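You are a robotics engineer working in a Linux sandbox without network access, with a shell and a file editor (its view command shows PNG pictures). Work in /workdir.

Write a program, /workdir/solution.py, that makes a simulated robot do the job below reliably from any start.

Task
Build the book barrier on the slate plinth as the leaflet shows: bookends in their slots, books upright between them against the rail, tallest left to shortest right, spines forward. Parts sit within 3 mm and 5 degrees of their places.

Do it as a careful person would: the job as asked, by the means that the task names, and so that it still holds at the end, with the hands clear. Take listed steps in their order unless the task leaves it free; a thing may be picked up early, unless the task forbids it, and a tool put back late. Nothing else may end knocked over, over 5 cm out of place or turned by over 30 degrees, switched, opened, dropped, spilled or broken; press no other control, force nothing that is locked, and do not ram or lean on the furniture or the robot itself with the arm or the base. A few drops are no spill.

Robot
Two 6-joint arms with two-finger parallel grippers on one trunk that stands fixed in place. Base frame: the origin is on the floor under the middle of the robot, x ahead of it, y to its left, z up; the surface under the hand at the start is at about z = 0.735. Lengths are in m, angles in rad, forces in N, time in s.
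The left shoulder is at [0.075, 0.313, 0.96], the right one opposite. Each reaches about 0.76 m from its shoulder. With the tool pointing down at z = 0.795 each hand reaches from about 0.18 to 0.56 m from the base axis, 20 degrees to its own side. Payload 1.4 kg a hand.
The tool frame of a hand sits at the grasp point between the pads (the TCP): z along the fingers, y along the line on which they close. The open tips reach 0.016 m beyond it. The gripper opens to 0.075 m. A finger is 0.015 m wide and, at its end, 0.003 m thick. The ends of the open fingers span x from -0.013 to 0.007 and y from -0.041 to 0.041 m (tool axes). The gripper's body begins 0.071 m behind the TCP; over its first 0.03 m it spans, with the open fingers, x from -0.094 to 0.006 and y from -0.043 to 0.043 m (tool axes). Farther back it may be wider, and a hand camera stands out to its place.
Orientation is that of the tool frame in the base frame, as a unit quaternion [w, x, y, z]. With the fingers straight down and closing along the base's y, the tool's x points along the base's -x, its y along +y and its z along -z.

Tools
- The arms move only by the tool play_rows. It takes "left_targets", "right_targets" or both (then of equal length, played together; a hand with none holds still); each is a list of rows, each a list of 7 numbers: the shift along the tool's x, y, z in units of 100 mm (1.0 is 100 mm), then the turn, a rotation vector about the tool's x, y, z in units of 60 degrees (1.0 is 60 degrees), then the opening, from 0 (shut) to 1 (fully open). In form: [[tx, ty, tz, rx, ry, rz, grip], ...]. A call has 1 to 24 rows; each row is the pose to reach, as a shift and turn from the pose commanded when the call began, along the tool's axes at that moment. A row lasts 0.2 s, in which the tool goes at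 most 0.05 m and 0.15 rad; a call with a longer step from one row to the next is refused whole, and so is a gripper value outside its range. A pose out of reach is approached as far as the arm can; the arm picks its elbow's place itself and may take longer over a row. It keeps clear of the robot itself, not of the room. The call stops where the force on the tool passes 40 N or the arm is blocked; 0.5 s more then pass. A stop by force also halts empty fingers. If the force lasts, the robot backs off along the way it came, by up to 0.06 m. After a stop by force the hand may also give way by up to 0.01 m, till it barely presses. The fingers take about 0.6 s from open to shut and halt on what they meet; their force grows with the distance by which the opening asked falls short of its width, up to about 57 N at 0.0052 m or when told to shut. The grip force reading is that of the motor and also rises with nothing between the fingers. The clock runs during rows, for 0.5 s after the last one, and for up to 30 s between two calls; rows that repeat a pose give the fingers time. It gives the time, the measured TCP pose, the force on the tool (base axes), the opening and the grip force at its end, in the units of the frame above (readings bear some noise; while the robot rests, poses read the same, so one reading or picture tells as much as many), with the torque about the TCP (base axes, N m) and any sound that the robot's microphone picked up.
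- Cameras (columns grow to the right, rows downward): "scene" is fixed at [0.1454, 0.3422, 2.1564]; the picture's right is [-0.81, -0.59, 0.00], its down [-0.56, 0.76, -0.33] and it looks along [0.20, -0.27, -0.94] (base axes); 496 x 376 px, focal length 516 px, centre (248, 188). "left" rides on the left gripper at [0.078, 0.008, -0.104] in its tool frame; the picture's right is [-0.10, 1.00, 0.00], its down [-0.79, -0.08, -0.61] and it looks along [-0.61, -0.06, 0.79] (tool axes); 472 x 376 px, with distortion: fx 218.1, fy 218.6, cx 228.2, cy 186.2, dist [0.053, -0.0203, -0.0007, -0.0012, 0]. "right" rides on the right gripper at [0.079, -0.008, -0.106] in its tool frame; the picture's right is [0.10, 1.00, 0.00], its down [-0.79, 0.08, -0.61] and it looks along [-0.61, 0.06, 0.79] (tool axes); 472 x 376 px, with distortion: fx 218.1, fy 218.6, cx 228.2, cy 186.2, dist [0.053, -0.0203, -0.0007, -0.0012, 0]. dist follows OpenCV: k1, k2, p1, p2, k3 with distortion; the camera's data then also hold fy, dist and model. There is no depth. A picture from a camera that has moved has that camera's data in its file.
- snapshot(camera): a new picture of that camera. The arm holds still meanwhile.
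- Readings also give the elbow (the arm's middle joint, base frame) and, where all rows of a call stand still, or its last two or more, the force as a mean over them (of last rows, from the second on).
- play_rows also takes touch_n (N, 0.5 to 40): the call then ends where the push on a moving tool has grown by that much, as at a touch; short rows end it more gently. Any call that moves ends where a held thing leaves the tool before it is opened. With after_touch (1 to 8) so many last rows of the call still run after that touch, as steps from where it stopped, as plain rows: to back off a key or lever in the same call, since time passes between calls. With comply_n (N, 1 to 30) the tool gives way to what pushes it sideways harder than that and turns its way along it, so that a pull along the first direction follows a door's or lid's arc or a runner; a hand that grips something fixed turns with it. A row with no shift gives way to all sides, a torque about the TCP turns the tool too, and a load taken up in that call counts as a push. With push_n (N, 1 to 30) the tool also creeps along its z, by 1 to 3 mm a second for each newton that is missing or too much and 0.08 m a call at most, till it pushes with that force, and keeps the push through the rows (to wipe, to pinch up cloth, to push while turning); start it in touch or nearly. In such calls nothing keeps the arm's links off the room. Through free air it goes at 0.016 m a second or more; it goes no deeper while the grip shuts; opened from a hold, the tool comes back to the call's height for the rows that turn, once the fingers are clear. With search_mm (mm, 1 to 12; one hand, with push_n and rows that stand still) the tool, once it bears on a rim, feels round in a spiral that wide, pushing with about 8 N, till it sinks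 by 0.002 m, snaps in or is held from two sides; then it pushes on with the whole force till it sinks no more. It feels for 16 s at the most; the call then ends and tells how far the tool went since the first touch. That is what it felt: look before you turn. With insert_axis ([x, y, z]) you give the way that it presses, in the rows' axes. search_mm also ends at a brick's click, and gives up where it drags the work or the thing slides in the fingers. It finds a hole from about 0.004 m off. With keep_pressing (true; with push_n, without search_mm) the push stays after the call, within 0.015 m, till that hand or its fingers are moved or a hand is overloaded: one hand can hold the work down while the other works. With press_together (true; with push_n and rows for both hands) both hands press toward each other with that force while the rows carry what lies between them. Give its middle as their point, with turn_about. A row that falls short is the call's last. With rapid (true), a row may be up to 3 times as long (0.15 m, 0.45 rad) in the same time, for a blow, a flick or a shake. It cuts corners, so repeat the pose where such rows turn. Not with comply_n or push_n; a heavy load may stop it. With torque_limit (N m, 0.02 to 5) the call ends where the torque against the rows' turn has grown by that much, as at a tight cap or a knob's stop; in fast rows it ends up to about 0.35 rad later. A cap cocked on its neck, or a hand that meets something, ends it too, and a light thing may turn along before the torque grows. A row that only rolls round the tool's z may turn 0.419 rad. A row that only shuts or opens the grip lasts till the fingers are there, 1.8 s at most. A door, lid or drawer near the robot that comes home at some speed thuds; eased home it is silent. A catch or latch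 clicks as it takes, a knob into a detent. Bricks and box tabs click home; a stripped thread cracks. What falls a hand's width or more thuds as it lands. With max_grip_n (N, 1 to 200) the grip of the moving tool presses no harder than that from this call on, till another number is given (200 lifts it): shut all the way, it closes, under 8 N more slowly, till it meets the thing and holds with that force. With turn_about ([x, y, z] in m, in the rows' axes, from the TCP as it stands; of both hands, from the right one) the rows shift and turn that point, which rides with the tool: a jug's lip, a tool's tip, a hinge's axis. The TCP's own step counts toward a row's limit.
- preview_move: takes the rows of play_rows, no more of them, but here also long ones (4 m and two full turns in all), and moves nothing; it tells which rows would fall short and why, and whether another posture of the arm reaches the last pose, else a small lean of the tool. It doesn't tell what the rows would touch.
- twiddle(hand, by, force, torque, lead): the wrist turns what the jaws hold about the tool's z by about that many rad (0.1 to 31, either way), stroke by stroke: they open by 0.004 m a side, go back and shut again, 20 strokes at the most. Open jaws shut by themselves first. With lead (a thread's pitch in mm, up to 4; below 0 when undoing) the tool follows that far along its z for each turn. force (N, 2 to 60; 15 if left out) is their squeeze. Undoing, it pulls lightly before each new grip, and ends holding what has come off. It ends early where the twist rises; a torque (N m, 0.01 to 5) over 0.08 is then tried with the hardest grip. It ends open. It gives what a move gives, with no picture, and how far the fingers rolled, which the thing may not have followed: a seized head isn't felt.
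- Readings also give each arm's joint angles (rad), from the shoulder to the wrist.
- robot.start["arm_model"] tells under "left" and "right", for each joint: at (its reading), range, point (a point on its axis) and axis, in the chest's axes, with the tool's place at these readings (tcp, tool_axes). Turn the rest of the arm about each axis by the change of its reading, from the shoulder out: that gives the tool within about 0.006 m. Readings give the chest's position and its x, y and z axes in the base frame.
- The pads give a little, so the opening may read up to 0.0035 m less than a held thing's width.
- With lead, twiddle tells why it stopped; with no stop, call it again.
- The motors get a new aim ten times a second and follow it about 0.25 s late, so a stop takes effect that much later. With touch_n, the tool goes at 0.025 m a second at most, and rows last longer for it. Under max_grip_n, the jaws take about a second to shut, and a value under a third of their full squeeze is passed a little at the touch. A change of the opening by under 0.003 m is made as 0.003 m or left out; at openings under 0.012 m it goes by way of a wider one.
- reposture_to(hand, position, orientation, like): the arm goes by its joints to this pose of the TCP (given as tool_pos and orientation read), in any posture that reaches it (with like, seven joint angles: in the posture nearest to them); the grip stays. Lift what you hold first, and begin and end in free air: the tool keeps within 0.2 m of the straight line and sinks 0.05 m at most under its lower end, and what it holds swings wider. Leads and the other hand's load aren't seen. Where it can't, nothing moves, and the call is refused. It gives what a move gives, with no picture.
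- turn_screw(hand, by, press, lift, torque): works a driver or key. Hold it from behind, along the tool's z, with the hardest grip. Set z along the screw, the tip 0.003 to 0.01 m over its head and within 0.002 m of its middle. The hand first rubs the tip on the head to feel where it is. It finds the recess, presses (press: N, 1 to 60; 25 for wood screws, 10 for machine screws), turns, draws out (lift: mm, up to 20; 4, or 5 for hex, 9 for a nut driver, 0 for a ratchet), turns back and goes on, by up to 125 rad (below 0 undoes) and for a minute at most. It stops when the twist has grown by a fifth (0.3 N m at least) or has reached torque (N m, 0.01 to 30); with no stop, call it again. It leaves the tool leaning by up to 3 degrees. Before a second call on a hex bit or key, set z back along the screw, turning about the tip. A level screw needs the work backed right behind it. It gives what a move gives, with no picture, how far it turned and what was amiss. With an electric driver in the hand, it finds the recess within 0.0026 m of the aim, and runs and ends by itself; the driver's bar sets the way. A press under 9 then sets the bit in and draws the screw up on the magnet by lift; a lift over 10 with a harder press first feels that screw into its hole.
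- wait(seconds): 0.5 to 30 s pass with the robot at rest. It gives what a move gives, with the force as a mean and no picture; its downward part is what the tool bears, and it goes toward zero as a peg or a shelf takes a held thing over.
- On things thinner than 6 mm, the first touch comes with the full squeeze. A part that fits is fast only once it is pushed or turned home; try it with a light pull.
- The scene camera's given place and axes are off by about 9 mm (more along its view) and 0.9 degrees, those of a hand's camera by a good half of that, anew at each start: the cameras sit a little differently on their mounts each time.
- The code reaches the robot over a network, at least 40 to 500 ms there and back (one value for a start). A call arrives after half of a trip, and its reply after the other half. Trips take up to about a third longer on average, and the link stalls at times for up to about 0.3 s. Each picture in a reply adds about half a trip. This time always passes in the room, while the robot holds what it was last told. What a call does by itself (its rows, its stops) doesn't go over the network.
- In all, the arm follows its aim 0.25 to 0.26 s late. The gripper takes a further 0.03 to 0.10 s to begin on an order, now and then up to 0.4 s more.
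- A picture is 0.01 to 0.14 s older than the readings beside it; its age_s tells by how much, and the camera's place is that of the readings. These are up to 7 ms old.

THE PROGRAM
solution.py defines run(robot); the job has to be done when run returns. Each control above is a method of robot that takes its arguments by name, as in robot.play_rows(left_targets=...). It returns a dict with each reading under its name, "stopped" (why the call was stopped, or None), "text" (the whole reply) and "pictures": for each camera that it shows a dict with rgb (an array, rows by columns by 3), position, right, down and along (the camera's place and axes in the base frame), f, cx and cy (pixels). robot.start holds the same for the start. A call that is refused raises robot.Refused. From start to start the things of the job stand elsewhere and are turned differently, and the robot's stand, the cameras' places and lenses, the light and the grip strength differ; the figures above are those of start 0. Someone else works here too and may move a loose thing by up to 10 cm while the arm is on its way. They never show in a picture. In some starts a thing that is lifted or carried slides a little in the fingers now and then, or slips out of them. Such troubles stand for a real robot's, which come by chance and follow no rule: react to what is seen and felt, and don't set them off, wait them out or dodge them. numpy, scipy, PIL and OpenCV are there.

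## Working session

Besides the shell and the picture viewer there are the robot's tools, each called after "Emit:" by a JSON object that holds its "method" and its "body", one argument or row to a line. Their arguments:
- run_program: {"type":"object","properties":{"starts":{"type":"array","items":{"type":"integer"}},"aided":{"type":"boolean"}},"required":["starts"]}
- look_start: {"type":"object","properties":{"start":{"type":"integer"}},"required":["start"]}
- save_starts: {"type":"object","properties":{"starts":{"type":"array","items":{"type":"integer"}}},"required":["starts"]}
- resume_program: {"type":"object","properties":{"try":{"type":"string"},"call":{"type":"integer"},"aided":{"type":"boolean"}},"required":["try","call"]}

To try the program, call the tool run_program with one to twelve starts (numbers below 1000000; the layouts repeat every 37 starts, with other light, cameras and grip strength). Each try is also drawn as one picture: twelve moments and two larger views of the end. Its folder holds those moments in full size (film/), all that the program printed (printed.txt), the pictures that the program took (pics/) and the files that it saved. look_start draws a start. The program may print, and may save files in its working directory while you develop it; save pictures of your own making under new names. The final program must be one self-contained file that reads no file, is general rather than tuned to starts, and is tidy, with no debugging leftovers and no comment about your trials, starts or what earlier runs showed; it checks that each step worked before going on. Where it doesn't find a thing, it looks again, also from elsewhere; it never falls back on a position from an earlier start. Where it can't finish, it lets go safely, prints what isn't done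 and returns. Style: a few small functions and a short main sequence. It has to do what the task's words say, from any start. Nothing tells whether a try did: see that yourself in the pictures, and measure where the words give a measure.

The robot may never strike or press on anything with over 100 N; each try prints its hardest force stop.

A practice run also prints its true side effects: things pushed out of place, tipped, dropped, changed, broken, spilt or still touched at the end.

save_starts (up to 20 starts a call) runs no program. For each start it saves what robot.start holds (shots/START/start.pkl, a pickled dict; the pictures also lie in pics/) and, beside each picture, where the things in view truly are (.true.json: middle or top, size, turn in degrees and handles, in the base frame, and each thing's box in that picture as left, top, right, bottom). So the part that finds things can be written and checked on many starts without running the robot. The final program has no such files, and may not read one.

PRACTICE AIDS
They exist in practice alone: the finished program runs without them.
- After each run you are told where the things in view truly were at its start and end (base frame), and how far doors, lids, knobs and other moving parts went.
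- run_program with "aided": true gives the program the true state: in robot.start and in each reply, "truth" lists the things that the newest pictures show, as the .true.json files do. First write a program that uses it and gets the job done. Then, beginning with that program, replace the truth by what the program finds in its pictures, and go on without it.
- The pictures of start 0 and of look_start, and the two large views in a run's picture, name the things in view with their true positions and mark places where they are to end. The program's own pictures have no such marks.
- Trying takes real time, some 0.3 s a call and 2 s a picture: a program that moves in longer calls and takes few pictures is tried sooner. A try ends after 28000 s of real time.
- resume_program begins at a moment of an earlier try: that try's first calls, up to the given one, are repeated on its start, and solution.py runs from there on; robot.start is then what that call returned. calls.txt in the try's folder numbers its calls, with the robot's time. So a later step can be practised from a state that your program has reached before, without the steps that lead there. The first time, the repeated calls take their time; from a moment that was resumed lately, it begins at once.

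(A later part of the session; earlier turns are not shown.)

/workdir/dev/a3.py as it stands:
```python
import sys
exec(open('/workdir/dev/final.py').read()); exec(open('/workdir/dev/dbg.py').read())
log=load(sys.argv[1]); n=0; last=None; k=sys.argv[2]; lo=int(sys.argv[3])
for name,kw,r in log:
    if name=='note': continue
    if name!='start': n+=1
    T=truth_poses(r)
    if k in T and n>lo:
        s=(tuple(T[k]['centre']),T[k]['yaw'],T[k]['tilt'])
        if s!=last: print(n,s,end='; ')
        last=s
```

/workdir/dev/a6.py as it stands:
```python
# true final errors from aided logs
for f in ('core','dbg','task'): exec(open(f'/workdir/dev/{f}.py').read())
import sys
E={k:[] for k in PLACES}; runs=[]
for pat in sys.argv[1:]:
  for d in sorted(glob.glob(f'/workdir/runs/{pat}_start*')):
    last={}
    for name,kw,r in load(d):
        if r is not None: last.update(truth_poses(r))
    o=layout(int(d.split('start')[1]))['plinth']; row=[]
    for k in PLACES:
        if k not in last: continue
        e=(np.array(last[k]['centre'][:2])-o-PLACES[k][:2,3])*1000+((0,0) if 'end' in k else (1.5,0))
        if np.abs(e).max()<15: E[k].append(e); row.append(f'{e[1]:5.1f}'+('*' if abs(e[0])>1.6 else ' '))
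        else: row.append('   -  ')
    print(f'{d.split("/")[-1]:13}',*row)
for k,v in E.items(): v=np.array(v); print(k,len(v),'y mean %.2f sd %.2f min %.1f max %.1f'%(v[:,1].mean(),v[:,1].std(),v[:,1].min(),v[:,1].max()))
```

Emit:
{"method": "run_program", "body": {
  "starts": [63,73,75,76,77,78,79,80,81,82,83,84],
  "aided": true
}}

```text
start 63: the program ran to its end; ended at 1087 s after 663 calls; force stops 0; side effects: none; picture: runs/036_start63/film.png
truly, at the start (base frame, m): granite bookend middle [0.65, 0.284, 0.826], turned -90.0 degrees; granite bookend middle [0.65, -0.256, 0.826], turned -90.0 degrees; black pocket book middle [0.487, -0.249, 0.837], turned -90.0 degrees; white pocket book middle [0.487, 0.338, 0.833], turned -90.0 degrees; green pocket book middle [0.487, -0.371, 0.829], turned -90.0 degrees; yellow pocket book middle [0.487, 0.216, 0.825], turned -90.0 degrees; blue pocket book middle [0.475, 0.399, 0.821], turned -90.0 degrees; pink pocket book middle [0.475, -0.31, 0.817], turned -90.0 degrees; brown pocket book middle [0.475, 0.277, 0.813], turned -90.0 degrees; orange pocket book middle [0.475, -0.188, 0.809], turned -90.0 degrees; brown shipping box back bottom flap middle [0.411, -0.291, 0.612], turned to 0.0 degrees (shut 90.0, open 0.0)
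truly, at the end (base frame, m): granite bookend middle [0.475, 0.134, 0.837], turned -90.0 degrees; granite bookend middle [0.475, -0.105, 0.837], turned -90.0 degrees; black pocket book middle [0.478, 0.108, 0.861], turned -90.0 degrees; white pocket book middle [0.478, 0.078, 0.857], turned -90.0 degrees; green pocket book middle [0.478, 0.051, 0.853], turned -90.0 degrees; yellow pocket book middle [0.478, 0.025, 0.849], turned -90.0 degrees; blue pocket book middle [0.478, -0.002, 0.845], turned -90.0 degrees; pink pocket book middle [0.478, -0.028, 0.841], turned -90.0 degrees; brown pocket book middle [0.478, -0.056, 0.837], turned -90.0 degrees; orange pocket book middle [0.478, -0.083, 0.833], turned -90.0 degrees; brown shipping box back bottom flap middle [0.411, -0.291, 0.612], turned to 0.0 degrees (shut 90.0, open 0.0)
truly, parts that move: brown shipping box back bottom flap turns from 90 (shut) to 0 (open) degrees: 0 at the start, 0 to 0 on the way, 0 at the end; brown shipping box left bottom flap turns from 90 (shut) to 0 (open) degrees: 0 at the start, 0 to 0 on the way, 0 at the end; brown shipping box left wall turns from 90 (shut) to 0 (open) degrees: 2 at the start, 2 to 2 on the way, 2 at the end; brown shipping box front bottom flap turns from 90 (shut) to 0 (open) degrees: 0 at the start, 0 to 0 on the way, 0 at the end; brown shipping box back wall turns from 90 (shut) to 0 (open) degrees: 178 at the start, 178 to 178 on the way, 178 at the end
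Starting over with the pink: stopped in row 12 (right hand): the held thing left the tool; the commanded pose is now the measured one.
The barrier stands; all parts are in place.

start 73: the program ran to its end; ended at 729 s after 550 calls; force stops 0; side effects: none; picture: runs/036_start73/film.png
truly, at the start (base frame, m): granite bookend middle [0.6, 0.334, 0.826], turned -90.0 degrees; granite bookend middle [0.6, -0.206, 0.826], turned -90.0 degrees; black pocket book middle [0.437, -0.199, 0.837], turned -90.0 degrees; white pocket book middle [0.437, 0.388, 0.833], turned -90.0 degrees; green pocket book middle [0.437, -0.321, 0.829], turned -90.0 degrees; yellow pocket book middle [0.437, 0.266, 0.825], turned -90.0 degrees; blue pocket book middle [0.425, 0.449, 0.821], turned -90.0 degrees; pink pocket book middle [0.425, -0.26, 0.817], turned -90.0 degrees; brown pocket book middle [0.425, 0.327, 0.813], turned -90.0 degrees; orange pocket book middle [0.425, -0.138, 0.809], turned -90.0 degrees
truly, at the end (base frame, m): granite bookend middle [0.425, 0.183, 0.837], turned -90.0 degrees; granite bookend middle [0.425, -0.055, 0.837], turned -90.0 degrees; black pocket book middle [0.428, 0.158, 0.861], turned -90.0 degrees; white pocket book middle [0.428, 0.128, 0.857], turned -90.0 degrees; green pocket book middle [0.428, 0.101, 0.853], turned -90.0 degrees; yellow pocket book middle [0.428, 0.073, 0.849], turned -90.0 degrees; blue pocket book middle [0.428, 0.047, 0.845], turned -90.0 degrees; pink pocket book middle [0.428, 0.02, 0.841], turned -90.0 degrees; brown pocket book middle [0.428, -0.006, 0.837], turned -90.0 degrees; orange pocket book middle [0.428, -0.033, 0.833], turned -90.0 degrees; slate plinth middle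 [0.43, 0.064, 0.77], turned -90.0 degrees
truly, parts that move: brown shipping box left bottom flap turns from 90 (shut) to 0 (open) degrees: 0 at the start, 0 to 0 on the way, 0 at the end; brown shipping box front bottom flap turns from 90 (shut) to 0 (open) degrees: 0 at the start, 0 to 0 on the way, 0 at the end
The barrier stands; all parts are in place.

start 75: the program ran to its end; ended at 937 s after 536 calls; force stops 0; side effects: none; picture: runs/036_start75/film.png
truly, at the start (base frame, m): granite bookend middle [0.65, 0.284, 0.826], turned -90.0 degrees; granite bookend middle [0.65, -0.256, 0.826], turned -90.0 degrees; black pocket book middle [0.487, -0.249, 0.837], turned -90.0 degrees; white pocket book middle [0.487, 0.338, 0.833], turned -90.0 degrees; green pocket book middle [0.487, -0.371, 0.829], turned -90.0 degrees; yellow pocket book middle [0.487, 0.216, 0.825], turned -90.0 degrees; blue pocket book middle [0.475, 0.399, 0.821], turned -90.0 degrees; pink pocket book middle [0.475, -0.31, 0.817], turned -90.0 degrees; brown pocket book middle [0.475, 0.277, 0.813], turned -90.0 degrees; orange pocket book middle [0.475, -0.188, 0.809], turned -90.0 degrees; brown shipping box back bottom flap middle [0.411, -0.291, 0.612], turned to 0.0 degrees (shut 90.0, open 0.0)
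truly, at the end (base frame, m): granite bookend middle [0.475, 0.134, 0.837], turned -90.0 degrees; granite bookend middle [0.475, -0.106, 0.837], turned -90.0 degrees; black pocket book middle [0.478, 0.109, 0.861], turned -90.0 degrees; white pocket book middle [0.478, 0.079, 0.857], turned -90.0 degrees; green pocket book middle [0.478, 0.051, 0.853], turned -90.0 degrees; yellow pocket book middle [0.478, 0.025, 0.849], turned -91.0 degrees; blue pocket book middle [0.478, -0.003, 0.845], turned -91.0 degrees; pink pocket book middle [0.478, -0.029, 0.841], turned -90.0 degrees; brown pocket book middle [0.478, -0.055, 0.837], turned -91.0 degrees; orange pocket book middle [0.478, -0.083, 0.833], turned -90.0 degrees
truly, parts that move: brown shipping box back bottom flap turns from 90 (shut) to 0 (open) degrees: 0 at the start, 0 to 0 on the way, 0 at the end; brown shipping box left bottom flap turns from 90 (shut) to 0 (open) degrees: 0 at the start, 0 to 0 on the way, 0 at the end; brown shipping box front bottom flap turns from 90 (shut) to 0 (open) degrees: 0 at the start, 0 to 0 on the way, 0 at the end
Starting over with the green: stopped in row 13 (right hand): the held thing left the tool; the commanded pose is now the measured one.
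Starting over with the pink: stopped in row 5 (right hand): the held thing left the tool; the commanded pose is now the measured one.
The barrier stands; all parts are in place.

start 76: the program ran to its end; ended at 708 s after 532 calls; force stops 0; side effects: none; picture: runs/036_start76/film.png
truly, at the start (base frame, m): granite bookend middle [0.6, 0.284, 0.826], turned -90.0 degrees; granite bookend middle [0.6, -0.256, 0.826], turned -90.0 degrees; black pocket book middle [0.437, -0.249, 0.837], turned -90.0 degrees; white pocket book middle [0.437, 0.338, 0.833], turned -90.0 degrees; green pocket book middle [0.437, -0.371, 0.829], turned -90.0 degrees; yellow pocket book middle [0.437, 0.216, 0.825], turned -90.0 degrees; blue pocket book middle [0.425, 0.399, 0.821], turned -90.0 degrees; pink pocket book middle [0.425, -0.31, 0.817], turned -90.0 degrees; brown pocket book middle [0.425, 0.277, 0.813], turned -90.0 degrees; orange pocket book middle [0.425, -0.188, 0.809], turned -90.0 degrees
truly, at the end (base frame, m): granite bookend middle [0.425, 0.134, 0.837], turned -90.0 degrees; granite bookend middle [0.425, -0.105, 0.837], turned -90.0 degrees; black pocket book middle [0.428, 0.107, 0.861], turned -90.0 degrees; white pocket book middle [0.428, 0.078, 0.857], turned -90.0 degrees; green pocket book middle [0.428, 0.051, 0.853], turned -90.0 degrees; yellow pocket book middle [0.428, 0.024, 0.849], turned -90.0 degrees; blue pocket book middle [0.428, -0.003, 0.845], turned -90.0 degrees; pink pocket book middle [0.428, -0.029, 0.841], turned -90.0 degrees; brown pocket book middle [0.428, -0.055, 0.837], turned -90.0 degrees; orange pocket book middle [0.428, -0.083, 0.833], turned -90.0 degrees
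truly, parts that move: brown shipping box left bottom flap turns from 90 (shut) to 0 (open) degrees: 0 at the start, 0 to 0 on the way, 0 at the end
The barrier stands; all parts are in place.

start 77: the program ran to its end; ended at 772 s after 495 calls; force stops 0; side effects: none; picture: runs/036_start77/film.png
truly, at the start (base frame, m): granite bookend middle [0.6, 0.334, 0.826], turned -90.0 degrees; granite bookend middle [0.6, -0.206, 0.826], turned -90.0 degrees; black pocket book middle [0.437, -0.199, 0.837], turned -90.0 degrees; white pocket book middle [0.437, 0.388, 0.833], turned -90.0 degrees; green pocket book middle [0.437, -0.321, 0.829], turned -90.0 degrees; yellow pocket book middle [0.437, 0.266, 0.825], turned -90.0 degrees; blue pocket book middle [0.425, 0.449, 0.821], turned -90.0 degrees; pink pocket book middle [0.425, -0.26, 0.817], turned -90.0 degrees; brown pocket book middle [0.425, 0.327, 0.813], turned -90.0 degrees; orange pocket book middle [0.425, -0.138, 0.809], turned -90.0 degrees; label feeder middle [0.458, 0.41, 0.646], turned 0.0 degrees
truly, at the end (base frame, m): granite bookend middle [0.425, 0.184, 0.837], turned -90.0 degrees; granite bookend middle [0.425, -0.055, 0.837], turned -90.0 degrees; black pocket book middle [0.428, 0.158, 0.861], turned -90.0 degrees; white pocket book middle [0.428, 0.129, 0.857], turned -90.0 degrees; green pocket book middle [0.428, 0.101, 0.853], turned -90.0 degrees; yellow pocket book middle [0.428, 0.075, 0.849], turned -90.0 degrees; blue pocket book middle [0.428, 0.047, 0.845], turned -90.0 degrees; pink pocket book middle [0.428, 0.021, 0.841], turned -90.0 degrees; brown pocket book middle [0.428, -0.007, 0.837], turned -90.0 degrees; orange pocket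 book middle [0.428, -0.033, 0.833], turned -90.0 degrees; label feeder middle [0.458, 0.41, 0.646], turned 0.0 degrees; slate plinth middle [0.43, 0.064, 0.77], turned -90.0 degrees; old mobile phone middle [0.376, 0.209, 0.619], turned 0.0 degrees
truly, parts that move: brown shipping box left bottom flap turns from 90 (shut) to 0 (open) degrees: 0 at the start, 0 to 0 on the way, 0 at the end; brown shipping box front bottom flap turns from 90 (shut) to 0 (open) degrees: 0 at the start, 0 to 0 on the way, 0 at the end
The barrier stands; all parts are in place.

start 78: the program ran to its end; ended at 765 s after 532 calls; force stops 0; side effects: none; picture: runs/036_start78/film.png
truly, at the start (base frame, m): granite bookend middle [0.6, 0.334, 0.826], turned -90.0 degrees; granite bookend middle [0.6, -0.206, 0.826], turned -90.0 degrees; black pocket book middle [0.437, -0.199, 0.837], turned -90.0 degrees; white pocket book middle [0.437, 0.388, 0.833], turned -90.0 degrees; green pocket book middle [0.437, -0.321, 0.829], turned -90.0 degrees; yellow pocket book middle [0.437, 0.266, 0.825], turned -90.0 degrees; blue pocket book middle [0.425, 0.449, 0.821], turned -90.0 degrees; pink pocket book middle [0.425, -0.26, 0.817], turned -90.0 degrees; brown pocket book middle [0.425, 0.327, 0.813], turned -90.0 degrees; orange pocket book middle [0.425, -0.138, 0.809], turned -90.0 degrees; slate plinth middle [0.43, 0.064, 0.77], turned -90.0 degrees; green project board middle [0.505, 0.064, 0.745], turned -90.0 degrees; brown shipping box back bottom flap middle [0.361, -0.241, 0.612], turned to 0.0 degrees (shut 90.0, open 0.0)
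truly, at the end (base frame, m): granite bookend middle [0.425, 0.184, 0.837], turned -90.0 degrees; granite bookend middle [0.425, -0.055, 0.837], turned -90.0 degrees; black pocket book middle [0.428, 0.158, 0.861], turned -90.0 degrees; white pocket book middle [0.428, 0.128, 0.857], turned -90.0 degrees; green pocket book middle [0.428, 0.101, 0.853], turned -90.0 degrees; yellow pocket book middle [0.428, 0.074, 0.849], turned -90.0 degrees; blue pocket book middle [0.428, 0.047, 0.845], turned -90.0 degrees; pink pocket book middle [0.428, 0.021, 0.841], turned -90.0 degrees; brown pocket book middle [0.428, -0.005, 0.837], turned -90.0 degrees; orange pocket book middle [0.428, -0.033, 0.833], turned -90.0 degrees; slate plinth middle [0.43, 0.064, 0.77], turned -90.0 degrees; brown shipping box back bottom flap middle [0.361, -0.241, 0.612], turned to 0.0 degrees (shut 90.0, open 0.0)
truly, parts that move: brown shipping box back bottom flap turns from 90 (shut) to 0 (open) degrees: 0 at the start, 0 to 0 on the way, 0 at the end; brown shipping box left bottom flap turns from 90 (shut) to 0 (open) degrees: 0 at the start, 0 to 0 on the way, 0 at the end; brown shipping box front bottom flap turns from 90 (shut) to 0 (open) degrees: 0 at the start, 0 to 0 on the way, 0 at the end
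Starting over with the blue: the blue has slipped in the fingers.
The barrier stands; all parts are in place.

start 79: the program ran to its end; ended at 777 s after 520 calls; force stops 0; side effects: none; picture: runs/036_start79/film.png
truly, at the start (base frame, m): granite bookend middle [0.6, 0.334, 0.826], turned -90.0 degrees; granite bookend middle [0.6, -0.206, 0.826], turned -90.0 degrees; black pocket book middle [0.437, -0.199, 0.837], turned -90.0 degrees; white pocket book middle [0.437, 0.388, 0.833], turned -90.0 degrees; green pocket book middle [0.437, -0.321, 0.829], turned -90.0 degrees; yellow pocket book middle [0.437, 0.266, 0.825], turned -90.0 degrees; blue pocket book middle [0.425, 0.449, 0.821], turned -90.0 degrees; pink pocket book middle [0.425, -0.26, 0.817], turned -90.0 degrees; brown pocket book middle [0.425, 0.327, 0.813], turned -90.0 degrees; orange pocket book middle [0.425, -0.138, 0.809], turned -90.0 degrees; brown shipping box back bottom flap middle [0.361, -0.241, 0.612], turned to 0.0 degrees (shut 90.0, open 0.0)
truly, at the end (base frame, m): granite bookend middle [0.426, 0.183, 0.837], turned -90.0 degrees; granite bookend middle [0.425, -0.056, 0.837], turned -90.0 degrees; black pocket book middle [0.428, 0.159, 0.861], turned -90.0 degrees; white pocket book middle [0.428, 0.128, 0.857], turned -90.0 degrees; green pocket book middle [0.428, 0.101, 0.853], turned -90.0 degrees; yellow pocket book middle [0.428, 0.074, 0.849], turned -90.0 degrees; blue pocket book middle [0.428, 0.047, 0.845], turned -90.0 degrees; pink pocket book middle [0.428, 0.021, 0.841], turned -90.0 degrees; brown pocket book middle [0.428, -0.005, 0.837], turned -90.0 degrees; orange pocket book middle [0.428, -0.032, 0.833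], turned -90.0 degrees; slate plinth middle [0.43, 0.064, 0.77], turned -90.0 degrees
truly, parts that move: brown shipping box back bottom flap turns from 90 (shut) to 0 (open) degrees: 0 at the start, 0 to 0 on the way, 0 at the end; brown shipping box left bottom flap turns from 90 (shut) to 0 (open) degrees: 0 at the start, 0 to 0 on the way, 0 at the end; brown shipping box front bottom flap turns from 90 (shut) to 0 (open) degrees: 0 at the start, 0 to 0 on the way, 0 at the end
The barrier stands; all parts are in place.

start 80: the program ran to its end; ended at 751 s after 528 calls; force stops 0; side effects: none; picture: runs/036_start80/film.png
truly, at the start (base frame, m): granite bookend middle [0.6, 0.334, 0.826], turned -90.0 degrees; granite bookend middle [0.6, -0.206, 0.826], turned -90.0 degrees; black pocket book middle [0.437, -0.199, 0.837], turned -90.0 degrees; white pocket book middle [0.437, 0.388, 0.833], turned -90.0 degrees; green pocket book middle [0.437, -0.321, 0.829], turned -90.0 degrees; yellow pocket book middle [0.437, 0.266, 0.825], turned -90.0 degrees; blue pocket book middle [0.425, 0.449, 0.821], turned -90.0 degrees; pink pocket book middle [0.425, -0.26, 0.817], turned -90.0 degrees; brown pocket book middle [0.425, 0.327, 0.813], turned -90.0 degrees; orange pocket book middle [0.425, -0.138, 0.809], turned -90.0 degrees
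truly, at the end (base frame, m): granite bookend middle [0.425, 0.184, 0.837], turned -90.0 degrees; granite bookend middle [0.425, -0.055, 0.837], turned -90.0 degrees; black pocket book middle [0.428, 0.157, 0.861], turned -90.0 degrees; white pocket book middle [0.428, 0.128, 0.857], turned -90.0 degrees; green pocket book middle [0.428, 0.101, 0.853], turned -90.0 degrees; yellow pocket book middle [0.428, 0.074, 0.849], turned -90.0 degrees; blue pocket book middle [0.428, 0.046, 0.845], turned -90.0 degrees; pink pocket book middle [0.428, 0.02, 0.841], turned -90.0 degrees; brown pocket book middle [0.428, -0.005, 0.837], turned -90.0 degrees; orange pocket book middle [0.428, -0.032, 0.833], turned -90.0 degrees; slate plinth middle [0.43, 0.064, 0.77], turned -90.0 degrees
truly, parts that move: brown shipping box left bottom flap turns from 90 (shut) to 0 (open) degrees: 0 at the start, 0 to 0 on the way, 0 at the end; brown shipping box front bottom flap turns from 90 (shut) to 0 (open) degrees: 0 at the start, 0 to 0 on the way, 0 at the end
The barrier stands; all parts are in place.

start 81: the program ran to its end; ended at 813 s after 530 calls; force stops 0; side effects: none; picture: runs/036_start81/film.png
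truly, at the start (base frame, m): granite bookend middle [0.6, 0.334, 0.826], turned -90.0 degrees; granite bookend middle [0.6, -0.206, 0.826], turned -90.0 degrees; black pocket book middle [0.437, -0.199, 0.837], turned -90.0 degrees; white pocket book middle [0.437, 0.388, 0.833], turned -90.0 degrees; green pocket book middle [0.437, -0.321, 0.829], turned -90.0 degrees; yellow pocket book middle [0.437, 0.266, 0.825], turned -90.0 degrees; blue pocket book middle [0.425, 0.449, 0.821], turned -90.0 degrees; pink pocket book middle [0.425, -0.26, 0.817], turned -90.0 degrees; brown pocket book middle [0.425, 0.327, 0.813], turned -90.0 degrees; orange pocket book middle [0.425, -0.138, 0.809], turned -90.0 degrees; slate plinth middle [0.43, 0.064, 0.77], turned -90.0 degrees; green project board middle [0.505, 0.064, 0.745], turned -90.0 degrees; brown shipping box back bottom flap middle [0.361, -0.241, 0.612], turned to 0.0 degrees (shut 90.0, open 0.0)
truly, at the end (base frame, m): granite bookend middle [0.425, 0.183, 0.837], turned -90.0 degrees; granite bookend middle [0.425, -0.055, 0.837], turned -90.0 degrees; black pocket book middle [0.428, 0.159, 0.861], turned -90.0 degrees; white pocket book middle [0.428, 0.13, 0.857], turned -90.0 degrees; green pocket book middle [0.428, 0.102, 0.853], turned -90.0 degrees; yellow pocket book middle [0.428, 0.073, 0.849], turned -90.0 degrees; blue pocket book middle [0.428, 0.047, 0.845], turned -90.0 degrees; pink pocket book middle [0.428, 0.021, 0.841], turned -90.0 degrees; brown pocket book middle [0.428, -0.006, 0.837], turned -90.0 degrees; orange pocket book middle [0.428, -0.032, 0.833], turned -90.0 degrees; slate plinth middle [0.43, 0.064, 0.77], turned -90.0 degrees; brown shipping box back bottom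 flap middle [0.361, -0.241, 0.612], turned to 0.0 degrees (shut 90.0, open 0.0)
truly, parts that move: brown shipping box back bottom flap turns from 90 (shut) to 0 (open) degrees: 0 at the start, 0 to 0 on the way, 0 at the end; brown shipping box left bottom flap turns from 90 (shut) to 0 (open) degrees: 0 at the start, 0 to 0 on the way, 0 at the end; brown shipping box front bottom flap turns from 90 (shut) to 0 (open) degrees: 0 at the start, 0 to 0 on the way, 0 at the end
Starting over with the black: stopped in row 9 (right hand): the held thing left the tool; the commanded pose is now the measured one.
The barrier stands; all parts are in place.

start 82: the program ran to its end; ended at 628 s after 449 calls; force stops 0; side effects: none; picture: runs/036_start82/film.png
truly, at the start (base frame, m): granite bookend middle [0.6, 0.334, 0.826], turned -90.0 degrees; granite bookend middle [0.6, -0.206, 0.826], turned -90.0 degrees; black pocket book middle [0.437, -0.199, 0.837], turned -90.0 degrees; white pocket book middle [0.437, 0.388, 0.833], turned -90.0 degrees; green pocket book middle [0.437, -0.321, 0.829], turned -90.0 degrees; yellow pocket book middle [0.437, 0.266, 0.825], turned -90.0 degrees; blue pocket book middle [0.425, 0.449, 0.821], turned -90.0 degrees; pink pocket book middle [0.425, -0.26, 0.817], turned -90.0 degrees; brown pocket book middle [0.425, 0.327, 0.813], turned -90.0 degrees; orange pocket book middle [0.425, -0.138, 0.809], turned -90.0 degrees; slate plinth middle [0.43, 0.064, 0.77], turned -90.0 degrees; green project board middle [0.505, 0.064, 0.745], turned -90.0 degrees; old mobile phone middle [0.376, 0.209, 0.619], turned 0.0 degrees; small brown board middle [0.458, 0.299, 0.604], turned 0.0 degrees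; brown shipping box back bottom flap middle [0.361, -0.241, 0.612], turned to 0.0 degrees (shut 90.0, open 0.0)
truly, at the end (base frame, m): granite bookend middle [0.425, 0.183, 0.837], turned -90.0 degrees; granite bookend middle [0.425, -0.056, 0.837], turned -90.0 degrees; black pocket book middle [0.428, 0.159, 0.861], turned -90.0 degrees; white pocket book middle [0.428, 0.129, 0.857], turned -90.0 degrees; green pocket book middle [0.428, 0.102, 0.853], turned -90.0 degrees; yellow pocket book middle [0.428, 0.074, 0.849], turned -90.0 degrees; blue pocket book middle [0.428, 0.046, 0.845], turned -90.0 degrees; pink pocket book middle [0.428, 0.02, 0.841], turned -90.0 degrees; brown pocket book middle [0.428, -0.005, 0.837], turned -90.0 degrees; orange pocket book middle [0.428, -0.032, 0.833], turned -90.0 degrees; slate plinth middle [0.43, 0.064, 0.77], turned -90.0 degrees; brown shipping box back bottom flap middle [0.361, -0.241, 0.612], turned to 0.0 degrees (shut 90.0, open 0.0); old mobile phone middle [0.376, 0.209, 0.619], turned 0.0 degrees
truly, parts that move: brown shipping box back bottom flap turns from 90 (shut) to 0 (open) degrees: 0 at the start, 0 to 0 on the way, 0 at the end; brown shipping box left bottom flap turns from 90 (shut) to 0 (open) degrees: 0 at the start, 0 to 0 on the way, 0 at the end
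The barrier stands; all parts are in place.

start 83: the program ran to its end; ended at 932 s after 589 calls; force stops 0; side effects: none; picture: runs/036_start83/film.png
truly, at the start (base frame, m): granite bookend middle [0.65, 0.284, 0.826], turned -90.0 degrees; granite bookend middle [0.65, -0.256, 0.826], turned -90.0 degrees; black pocket book middle [0.487, -0.249, 0.837], turned -90.0 degrees; white pocket book middle [0.487, 0.338, 0.833], turned -90.0 degrees; green pocket book middle [0.487, -0.371, 0.829], turned -90.0 degrees; yellow pocket book middle [0.487, 0.216, 0.825], turned -90.0 degrees; blue pocket book middle [0.475, 0.399, 0.821], turned -90.0 degrees; pink pocket book middle [0.475, -0.31, 0.817], turned -90.0 degrees; brown pocket book middle [0.475, 0.277, 0.813], turned -90.0 degrees; orange pocket book middle [0.475, -0.188, 0.809], turned -90.0 degrees; brown shipping box back bottom flap middle [0.411, -0.291, 0.612], turned to 0.0 degrees (shut 90.0, open 0.0)
truly, at the end (base frame, m): granite bookend middle [0.475, 0.134, 0.837], turned -90.0 degrees; granite bookend middle [0.476, -0.105, 0.837], turned -90.0 degrees; black pocket book middle [0.478, 0.107, 0.861], turned -90.0 degrees; white pocket book middle [0.478, 0.078, 0.857], turned -90.0 degrees; green pocket book middle [0.478, 0.051, 0.853], turned -90.0 degrees; yellow pocket book middle [0.478, 0.024, 0.849], turned -90.0 degrees; blue pocket book middle [0.478, -0.003, 0.845], turned -90.0 degrees; pink pocket book middle [0.478, -0.028, 0.841], turned -90.0 degrees; brown pocket book middle [0.478, -0.054, 0.837], turned -90.0 degrees; orange pocket book middle [0.478, -0.083, 0.833], turned -90.0 degrees
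truly, parts that move: brown shipping box back bottom flap turns from 90 (shut) to 0 (open) degrees: 0 at the start, 0 to 0 on the way, 0 at the end; brown shipping box left bottom flap turns from 90 (shut) to 0 (open) degrees: 0 at the start, 0 to 0 on the way, 0 at the end; brown shipping box front bottom flap turns from 90 (shut) to 0 (open) degrees: 0 at the start, 0 to 0 on the way, 0 at the end
Starting over with the black: cannot find the black.
Starting over with the orange: the orange has slipped in the fingers.
The barrier stands; all parts are in place.

start 84: the program ran to its end; ended at 689 s after 488 calls; force stops 0; side effects: none; picture: runs/036_start84/film.png
truly, at the start (base frame, m): granite bookend middle [0.6, 0.284, 0.826], turned -90.0 degrees; granite bookend middle [0.6, -0.256, 0.826], turned -90.0 degrees; black pocket book middle [0.437, -0.249, 0.837], turned -90.0 degrees; white pocket book middle [0.437, 0.338, 0.833], turned -90.0 degrees; green pocket book middle [0.437, -0.371, 0.829], turned -90.0 degrees; yellow pocket book middle [0.437, 0.216, 0.825], turned -90.0 degrees; blue pocket book middle [0.425, 0.399, 0.821], turned -90.0 degrees; pink pocket book middle [0.425, -0.31, 0.817], turned -90.0 degrees; brown pocket book middle [0.425, 0.277, 0.813], turned -90.0 degrees; orange pocket book middle [0.425, -0.188, 0.809], turned -90.0 degrees; slate plinth middle [0.43, 0.014, 0.77], turned -90.0 degrees; green project board middle [0.505, 0.014, 0.745], turned -90.0 degrees
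truly, at the end (base frame, m): granite bookend middle [0.425, 0.134, 0.837], turned -90.0 degrees; granite bookend middle [0.6, -0.256, 0.826], turned -90.0 degrees; black pocket book middle [0.428, 0.107, 0.861], turned -90.0 degrees; white pocket book middle [0.421, 0.365, 0.834], turned -90.0 degrees; green pocket book middle [0.437, -0.371, 0.829], turned -90.0 degrees; yellow pocket book middle [0.437, 0.216, 0.825], turned -90.0 degrees; blue pocket book middle [0.425, 0.403, 0.822], turned -90.0 degrees; pink pocket book middle [0.425, -0.31, 0.817], turned -90.0 degrees; brown pocket book middle [0.425, 0.277, 0.813], turned -90.0 degrees; orange pocket book middle [0.425, -0.188, 0.809], turned -90.0 degrees; slate plinth middle [0.43, 0.014, 0.77], turned -90.0 degrees
truly, parts that move: brown shipping box front bottom flap turns from 90 (shut) to 0 (open) degrees: 0 at the start, 0 to 0 on the way, 0 at the end
Starting over with the white: stopped in row 9 (left hand): the held thing left the tool; the commanded pose is now the measured one.
Starting over with the white: the white is not where it was.
Starting over with the white: cannot find the white.
Starting over with the white: cannot find the white.
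Starting over with the white: cannot find the white, blue.
Starting over with the white: cannot find the white, blue.
Starting over with the white: cannot find the white, blue.
Starting over with the white: cannot find the white.
Starting over with the white: cannot find the white, blue.
Starting over with the white: cannot find the white.
Starting over with the white: cannot find the white, blue.
Starting over with the white: cannot find the white, blue.
Stopped: the white could not be placed.
Not seen in place: white, green, yellow, blue, pink, brown, orange, right bookend.
```

```bash
cd /workdir && grep -n "!!\|PRINT" runs/036_start84/notes.txt | head -5 | cut -c1-150; n=$(grep -n "!! bring" runs/036_start84/notes.txt | head -1 | cut -d: -f1); sed -n "$((n-12)),$((n+42))p" runs/036_start84/notes.txt | cut -c1-200; python dev/a3.py runs/036_start84 "white" 100 | tr ';' '\n' | head -12; python dev/a3.py runs/036_start84 "blue" 100 | tr ';' '\n' | head -8
```

```text
293:!! bring stopped in row 9 (left hand): the held thing left the tool; the commanded pose is now the measured one
294:PRINT Starting over with the white: stopped in row 9 (left hand): the held thing left the tool; the commanded pose is now the measured one.
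313:!! grip_book the white is not where it was
314:PRINT Starting over with the white: the white is not where it was.
349:PRINT Starting over with the white: cannot find the white.
      white: est [  9.3 324.8  89. ] rot [ 0.   0.  -0.7]  true [  7. 324.  89.] yaw 0.0 tilt 0  diff [ 2.3  0.8 -0. ]
#149 l at [380.3 343.  850.7] err [-1.3  0.7 -1.3] [ 0.1  0.5 -0.2] F [-0.5 -0.3 -0.5] g 0.0421
>> pick_up white
#150 l at [381.5 342.9 851.6]  F [-0.6 -0.7  0.5] g 0.0256
#151 look left placed=True whie:74/0.90/0.44? yelw:98/0.73/0.63 blue:146/0.79/0.65 bron:157/0.46/0.36
      white: est [  9.9 327.4  88.9] rot [-0.3  0.1 -0.3]  true [  7. 325.  89.] yaw -1.0 tilt 0  diff [ 2.9  2.4 -0.1]
#152 l at [381.2 344.  866.1] err [-0.3 -0.4 -1.3] [-0.1  0.4 -0.1] F [-0.8 -0.4 -4.3] g 0.0256
      imprint 0.99 
#153 look left placed=True blak:10/0.98/0.56 whie:104/0.92/0.47? yelw:122/0.74/0.68 blue:144/0.82/0.51 bron:150/0.40/0.46
      white: est [  9.  327.1 102.1] rot [-0.5  0.7 -0.4]  true [  7. 325. 103.] yaw -1.0 tilt 1  diff [ 2.   2.1 -0.9]
>> bring white
#154 l at [ 394.   346.3 1000.4] err [ 13.2   2.1 -39.2] [ 0.6 -4.5 -0. ] F [ 0.8 -1.2 -1.9] g 0.0 heard: thud stopped in row 9 (left hand): the held thing left the tool; the commanded pose is now the
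!! bring stopped in row 9 (left hand): the held thing left the tool; the commanded pose is now the measured one
PRINT Starting over with the white: stopped in row 9 (left hand): the held thing left the tool; the commanded pose is now the measured one.
>> put_back white
>> let_go white
#155 l at [393.7 346.  999.9]  F [-1.1  0.3 -0.7] g 0.0421
#156 l at [ 300.   380.8 1026.4] err [ 0.   0.8 -3.6] [-0.1  0.5  0.2] F [ 1.  -0.3 -0.1] g 0.0749
>> inspect white
#157 l at [364.  346.2 969.1] err [-1.7 -0.7  0.1] [ 0.   0.3 -0.3] F [-2.   0.  -0.9] g 0.0749
#158 look left placed=True plih:35/0.37/0.77 blak:25/0.89/0.42 whie:139/0.29/0.19? yelw:133/0.83/0.65 blue:119/0.17/0.52 bron:125/0.46/0.60 lefd:95/0.77/0.65
      white: est [ 29.5 329.5  89. ] rot [ 0.   0.  -0.5]  true [ -9. 351.  90.] yaw 0.0 tilt 13  diff [ 38.5 -21.5  -1. ]
      search white [(0.59, 0.445, 0.384), (0.46, 0.595, 0.383), (0.11, 0.521, 0.417)]
#159 l at [359.  383.9 970.6] err [-0.2 -0.1  1.6] [-0.  -0.1  0.1] F [-0.1 -0.8 -0.6] g 0.0749
#160 look left placed=True plih:21/0.68/0.41 blak:11/0.91/0.46 whie:110/0.55/0.35 yelw:142/0.85/0.67 blue:83/0.12/0.54 bron:133/0.44/0.55 lefd:21/0.77/0.56
      white: est [-12.3 373.1  89. ] rot [0.  0.  0.4]  true [ -9. 351.  90.] yaw 0.0 tilt 13  diff [-3.3 22.1 -1. ]
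#161 l at [343.3 386.7 971.6] err [0.4 1.  2.1] [0.  0.2 0. ] F [1.8 0.4 0.2] g 0.0749
#162 l at [325.9 388.4 940.1] err [ 0.1 -0.6  0.8] [0.1 0.3 0.2] F [1.  0.7 0.3] g 0.0749
#163 l at [327.  389.8 867.6] err [1.2 0.8 3.6] [ 0.2 -0.1 -0.1] F [-0.3  0.  -0.3] g 0.0421
>> grip_book white
#164 look left placed=True blak:10/0.97/0.56 whie:127/0.21/0.07? yelw:116/0.78/0.56 blue:32/0.22/0.52 bron:124/0.47/0.34 lefd:9/0.86/0.40
      white: est [-12.3 373.   89. ] rot [0.  0.  0.4]  true [ -9. 351.  90.] yaw 0.0 tilt 13  diff [-3.3 22.  -1. ]
!! grip_book the white is not where it was
PRINT Starting over with the white: the white is not where it was.
#165 l at [325.7 388.7 995.7] err [-0.7 -0.9  0.6] [-0.2  0.5  0.2] F [ 0.2 -1.3 -1.9] g 0.0421
#166 l at [ 299.6  380.  1029.4] err [-0.4  0.  -0.6] [-0.2  0.1  0.1] F [-1.2 -0.2 -1.2] g 0.0749
>> survey
#167 l at [ 321.8   61.1 1020. ] err [1.8 1.1 0. ] [ 0.4 -0.1 -0.1] F [-1.1  1.7 -1.6] g 0.0749
#168 look left placed=True plih:150/0.88/0.60 blak:98/0.67/0.46 yelw:120/0.62/0.65 blue:33/0.18/0.11 pink:20/0.97/0.15 bron:109/0.71/0.55 orae:116/0.81/0.47 lefd:26/0.86/0.74 rigd:39/0.68/0.63
#169 l at [ 380.5   21.6 1000.2] err [0.5 1.6 0.2] [-0.   0.1  0.1] F [-1.1  0.5 -0.4] g 0.0749
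#170 look left placed=True plih:110/0.89/0.52 blak:146/0.56/0.42 yelw:120/0.77/0.65 bron:96/0.85/0.46 orae:9/0.99/0.20 rigd:13/0.26/0.38
#171 l at [279.7 196.5 999. ] err [-0.3 -3.5 -1. ] [ 0.1 -0.   0.1] F [ 1.7 -1.1  2. ] g 0.0749
#172 look left placed=True plih:160/0.84/0.66 blak:68/0.52/0.31 yelw:83/0.77/0.70 bron:98/0.63/0.58 orae:29/0.85/0.09 lefd:77/0.70/0.67 rigd:63/0.66/0.40
#173 l at [ 302.   381.3 1029.1] err [ 2.   1.3 -0.9] [0.2 0.2 0.1] F [-0.2 -0.1  0.5] g 0.0749
#174 look left placed=True plih:76/0.77/0.57 blak:86/0.75/0.51 yelw:70/0.76/0.72 bron:100/0.62/0.55 orae:30/0.61/0.10 lefd:47/0.70/0.58 rigd:41/0.54/0.46
#175 r at [ 321.8  -58.9 1016.8] err [ 1.8  1.1 -3.2] [-0.2 -0.3 -0.6] F [-0.7 -0.6 -1.6] g 0.0749
#176 look right placed=True plih:141/0.84/0.50 blak:132/0.64/0.31 gren:31/0.79/0.32 yelw:107/0.79/0.55 pink:112/0.77/0.63 bron:52/0.85/0.46 orae:104/0.86/0.56 rigd:14/0.13/0.52
#177 r at [380.1 -18.6 998. ] err [ 0.1  1.4 -2. ] [ 0.2 -0.1 -0.2] F [-1.1 -1.9 -1.3] g 0.0749
#178 look right placed=True plih:130/0.93/0.51 blak:113/0.77/0.32 gren:56/0.87/0.19 pink:114/0.76/0.52 orae:132/0.82/0.48 rigd:25/0.56/0.53
#179 r at [ 279.1 -199.7  998.8] err [-0.9  0.3 -1.2] [-0.1 -0.1 -0.8] F [0.5 0.3 0.7] g 0.0749
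#180 look right placed=True plih:135/0.83/0.49 blak:106/0.71/0.36 gren:112/0.75/0.55 pink:104/0.82/0.67 orae:97/0.69/0.51 rigd:66/0.23/0.67
#181 r at [ 300.4 -378.6 1028.2] err [ 0.4  1.4 -1.8] [-0.2 -0.  -0.7] F [-1.2  1.5 -1.5] g 0.0749
#182 look right placed=True plih:73/0.84/0.44 blak:77/0.73/0.35 gren:105/0.63/0.52 pink:98/0.70/0.52 orae:84/0.76/0.55 rigd:39/0.08/0.55
      search blue [(0.37, 0.419, 0.404), (0.32, 0.423, 0.422), (0.14, 0.465, 0.453)]
      search white [(0.33, 0.425, 0.374), (0.18, 0.476, 0.366), (0.05, 0.477, 0.422)]
101 ((0.437, 0.338, 0.833), -90.0, 0)
 150 ((0.437, 0.339, 0.833), -91.0, 0)
 152 ((0.437, 0.339, 0.847), -91.0, 1)
 154 ((0.421, 0.365, 0.834), -90.0, 13)
 101 ((0.425, 0.399, 0.821), -90.0, 0)
 154 ((0.425, 0.403, 0.822), -90.0, 3)
 
```

View /workdir/runs/036_start84/film.png

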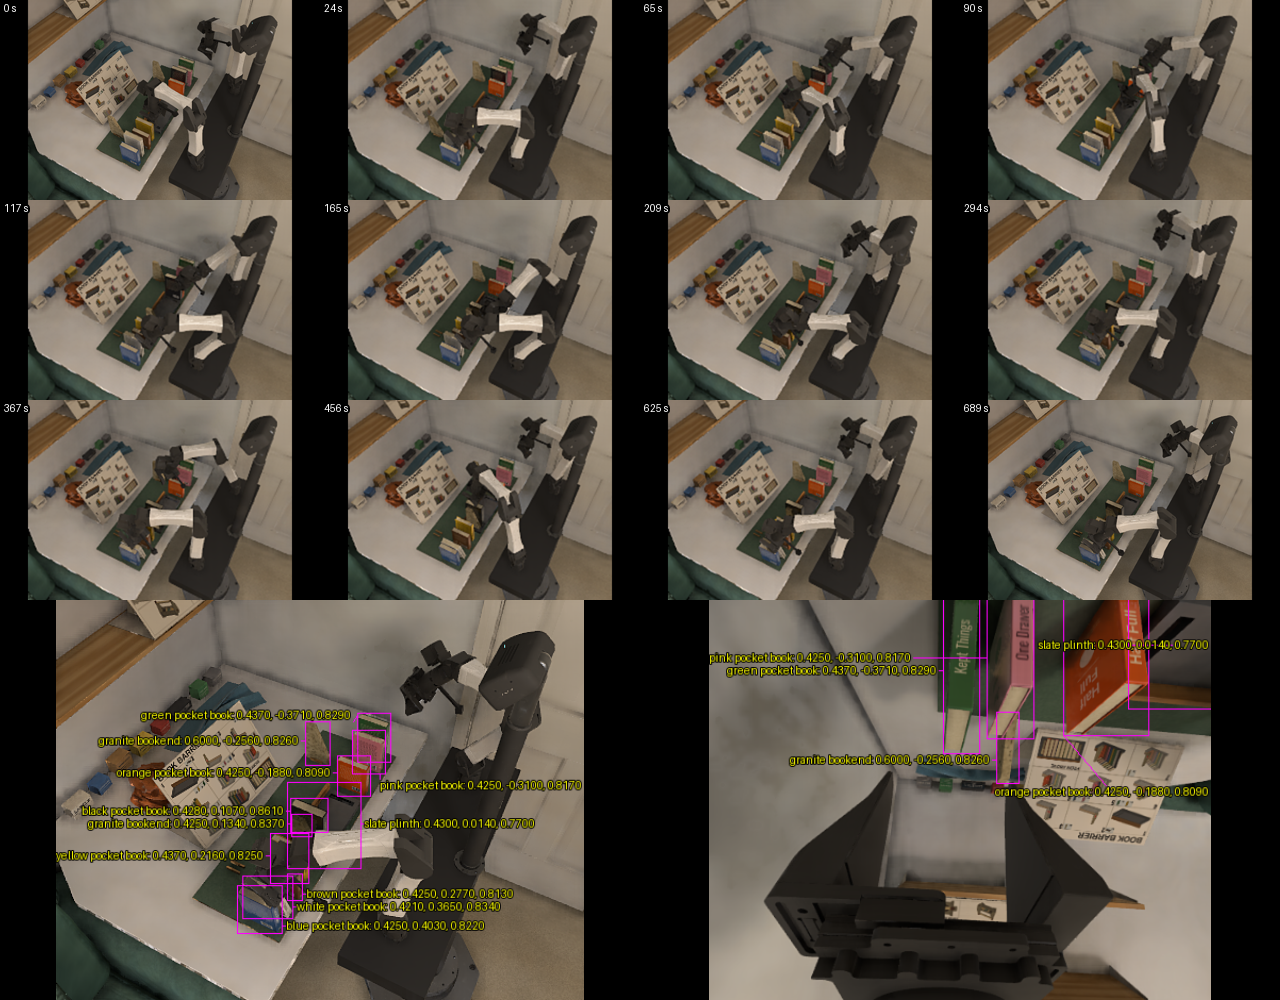

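```bash
cd /workdir && tail -8 runs/036_start84/notes.txt | cut -c1-200; n=$(grep -n "cannot find the black" runs/036_start83/notes.txt | head -1 | cut -d: -f1); sed -n "$((n-14)),$((n+2))p" runs/036_start83/notes.txt | cut -c1-200; grep -n "search black" runs/036_start83/notes.txt | cut -c1-150; python dev/a6.py 036 | tail -14
```

```text
#487 look left placed=True plih:16/0.64/0.39 yelw:133/0.82/0.64 blue:121/0.43/0.46? bron:145/0.80/0.54 lefd:17/0.85/0.53
      blue: est [ 10.9 388.2  77. ] rot [0.  0.  0.2]  true [ -5. 389.  78.] yaw 0.0 tilt 3  diff [15.9 -0.8 -1. ]
      search blue [(0.57, 0.433, 0.405), (0.54, 0.453, 0.399), (0.49, 0.403, 0.403)]
PRINT Starting over with the white: cannot find the white, blue.
!! install the white could not be placed
PRINT Stopped: the white could not be placed.
#488 r at [ 299.6 -376.6 1030. ] err [-0.4  3.4  0. ] [-0.  -0.1 -0.4] F [ 0.4 -0.5  1. ] g 0.0749
PRINT Not seen in place: white, green, yellow, blue, pink, brown, orange, right bookend.
>> inspect black
#63 r at [ 385.5 -245.4  966.9] err [-1.8  2.  -2.1] [ 0.2 -0.1 -0. ] F [-1.2 -0.3 -0.6] g 0.0751
#64 look right placed=True plih:152/0.81/0.65 blak:120/0.54/0.40? gren:124/0.69/0.58 pink:115/0.83/0.75 orae:119/0.72/0.55
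      black: est [   7.9 -262.9   93. ] rot [0.  0.  0.3]  true [   7. -263.   93.] yaw 0.0 tilt 0  diff [ 0.9  0.1 -0. ]
      search black [(0.42, 0.457, -0.028), (0.37, 0.488, -0.245), (0.24, 0.416, -0.119)]
#65 r at [ 377.4 -136.7  993.6] err [-0.6  0.5  0.6] [0.1 0.1 0.2] F [-1.  -0.6 -0.7] g 0.0751
#66 r at [370.  -29.  995.9] err [-0.8 -0.6  2.9] [0.2 0.  0.3] F [-0.7 -2.3 -1.5] g 0.0751
#67 look right placed=True plih:158/0.78/0.68 blak:135/0.14/0.53? whie:13/0.56/0.40 yelw:135/0.80/0.55 pink:24/0.06/0.00 bron:30/0.61/0.33 orae:116/0.80/0.51 lefd:90/0.79/0.82
      black: est [ -8.3 -43.6 117. ] rot [0.  0.  8.5]  true [   7. -263.   93.] yaw 0.0 tilt 0  diff [-15.3 219.4  24. ]
      search black [(0.35, 0.469, -0.247), (0.22, 0.418, 0.008), (0.17, 0.453, -0.044)]
#68 r at [ 381.5 -246.8  968.1] err [-1.4  0.5 -0.9] [ 0.   0.  -0.2] F [0.9 0.8 0.6] g 0.0751
#69 look right placed=True plih:151/0.82/0.65 blak:118/0.53/0.43? gren:123/0.70/0.60 pink:115/0.84/0.75 orae:123/0.74/0.53
      black: est [   3.4 -262.6   93. ] rot [0.  0.  0.5]  true [   7. -263.   93.] yaw 0.0 tilt 0  diff [-3.6  0.4 -0. ]
      search black [(0.36, 0.471, -0.247), (0.33, 0.41, -0.142), (0.15, 0.423, 0.007)]
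PRINT Starting over with the black: cannot find the black.
#70 r at [ 379.7 -246.3  991.7] err [-1.8  0.  -4.4] [ 0.   0.5 -0.1] F [ 1.4  1.2 -0.2] g 0.0751
#71 r at [ 299.8 -381.  1032.5] err [-0.2 -1.   2.5] [-0.1 -0.4  0.1] F [ 0.1 -1.3  0.8] g 0.0751
27:      search black [(0.27, 0.483, -0.243), (0.18, 0.59, -0.255), (0.14, 0.508, -0.264)]
122:      search black [(0.42, 0.457, -0.028), (0.37, 0.488, -0.245), (0.24, 0.416, -0.119)]
127:      search black [(0.35, 0.469, -0.247), (0.22, 0.418, 0.008), (0.17, 0.453, -0.044)]
131:      search black [(0.36, 0.471, -0.247), (0.33, 0.41, -0.142), (0.15, 0.423, 0.007)]
152:      search black [(0.32, 0.475, -0.248), (0.16, 0.402, -0.244), (0.13, 0.486, -0.434)]
157:      search black [(0.4, 0.492, -0.247), (0.37, 0.451, -0.042), (0.25, 0.416, -0.112)]
161:      search black [(0.41, 0.486, -0.25), (0.3, 0.415, -0.115), (0.28, 0.457, -0.048)]
036_start81    -0.4    0.8    1.0    1.2   -0.6    0.1    0.8    0.0    0.7    0.4 
036_start82    -0.4    0.8    0.0    1.2    0.4   -0.9   -0.2    1.0    0.7   -0.6 
036_start83     0.6   -1.2   -1.0    0.2    0.4    0.1    1.8    2.0   -0.3    0.4 
036_start84     0.6   -1.2     -      -      -      -      -      -      -      -  
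left bookend 12 y mean 0.27 sd 0.47 min -0.4 max 0.6
black 12 y mean -0.20 sd 0.82 min -1.2 max 0.8
white 11 y mean -0.55 sd 0.66 min -1.0 max 1.0
green 11 y mean 0.38 sd 0.39 min 0.2 max 1.2
yellow 11 y mean 0.49 sd 0.67 min -0.6 max 1.4
blue 11 y mean 0.01 sd 0.51 min -0.9 max 1.1
pink 11 y mean 0.71 sd 0.67 min -0.2 max 1.8
brown 11 y mean 0.64 sd 0.77 min -1.0 max 2.0
orange 11 y mean 0.06 sd 0.48 min -0.3 max 0.7
right bookend 11 y mean 0.13 sd 0.45 min -0.6 max 0.4
```

```bash
cd /workdir && cat >> dev/a20.py <<'EOF'
print()
for ctx in('inspect','grip_book'):
    R=[r for r in rows if r[0]=='book' and r[1]==ctx and not r[7]]
    far=sorted([(r[3],r[4],round(r[6]),r[8][5:-10],r[10]) for r in R if r[6]>=8],reverse=True)
    print(ctx,'far',len(far),far[:14])
    near=sorted([(r[3],r[4],round(r[6]),r[8][5:-10],r[10]) for r in R if r[6]<8 and '036_start84' not in r[8]])
    print(ctx,'near',len(near),near[:22])
EOF
python dev/a20.py | tail -4 | sed "s/'//g; s/_start/s/g"
```

```text
inspect far 485 [(0.83, 0.22, 31, 029s52, white), (0.72, 0.24, 31, 029s52, white), (0.66, 0.65, 37, 028s45, yellow), (0.55, 0.35, 22, 036s84, white), (0.55, 0.19, 32, 028s44, white), (0.54, 0.47, 9, 035s67, black), (0.53, 0.46, 19, 036s83, black), (0.53, 0.35, 37, 036s84, white), (0.52, 0.55, 17, 036s84, blue), (0.52, 0.49, 17, 026s30, black), (0.49, 0.57, 19, 036s84, blue), (0.49, 0.52, 19, 036s84, blue), (0.49, 0.36, 41, 036s84, white), (0.48, 0.38, 37, 036s84, white)]
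inspect near 911 [(0.46, 0.5, 5, 026s30, black), (0.49, 0.42, 3, 035s67, black), (0.49, 0.48, 1, 026s30, black), (0.5, 0.39, 1, 035s67, black), (0.5, 0.4, 3, 035s67, black), (0.51, 0.45, 0, 026s30, black), (0.52, 0.44, 6, 026s30, black), (0.53, 0.43, 4, 036s83, black), (0.53, 0.46, 1, 036s63, black), (0.53, 0.46, 3, 036s83, black), (0.54, 0.34, 1, 025s15, black), (0.54, 0.4, 1, 036s83, black), (0.55, 0.45, 1, 035s63, black), (0.61, 0.4, 0, 028s47, black), (0.61, 0.41, 1, 036s83, black), (0.61, 0.59, 1, 025s17, brown), (0.62, 0.43, 1, 027s31, black), (0.62, 0.45, 0, 025s15, black), (0.62, 0.48, 1, 036s83, black), (0.62, 0.64, 0, 026s22, brown), (0.63, 0.37, 1, 036s75, black), (0.63, 0.43, 0, 026s22, black)]
grip_book far 2 [(0.47, 0.45, 37, 028s45, yellow), (0.21, 0.07, 22, 036s84, white)]
grip_book near 656 [(0.61, 0.13, 1, 036s75, black), (0.61, 0.14, 1, 035s75, black), (0.61, 0.2, 1, 028s47, black), (0.61, 0.21, 1, 026s30, black), (0.61, 0.29, 1, 036s75, green), (0.64, 0.18, 1, 035s67, black), (0.64, 0.2, 1, 036s63, black), (0.64, 0.26, 2, 028s47, green), (0.64, 0.31, 2, 029s52, brown), (0.65, 0.22, 1, 027s33, black), (0.65, 0.25, 1, 035s70, black), (0.65, 0.34, 2, 027s35, green), (0.65, 0.4, 1, 026s30, green), (0.66, 0.34, 2, 035s70, green), (0.66, 0.37, 2, 035s67, green), (0.67, 0.15, 1, 036s83, black), (0.67, 0.23, 1, 027s31, black), (0.67, 0.24, 1, 025s11, black), (0.67, 0.24, 1, 027s35, black), (0.67, 0.29, 2, 036s75, green), (0.67, 0.42, 2, 036s63, green), (0.68, 0.15, 1, 026s26, black)]
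```

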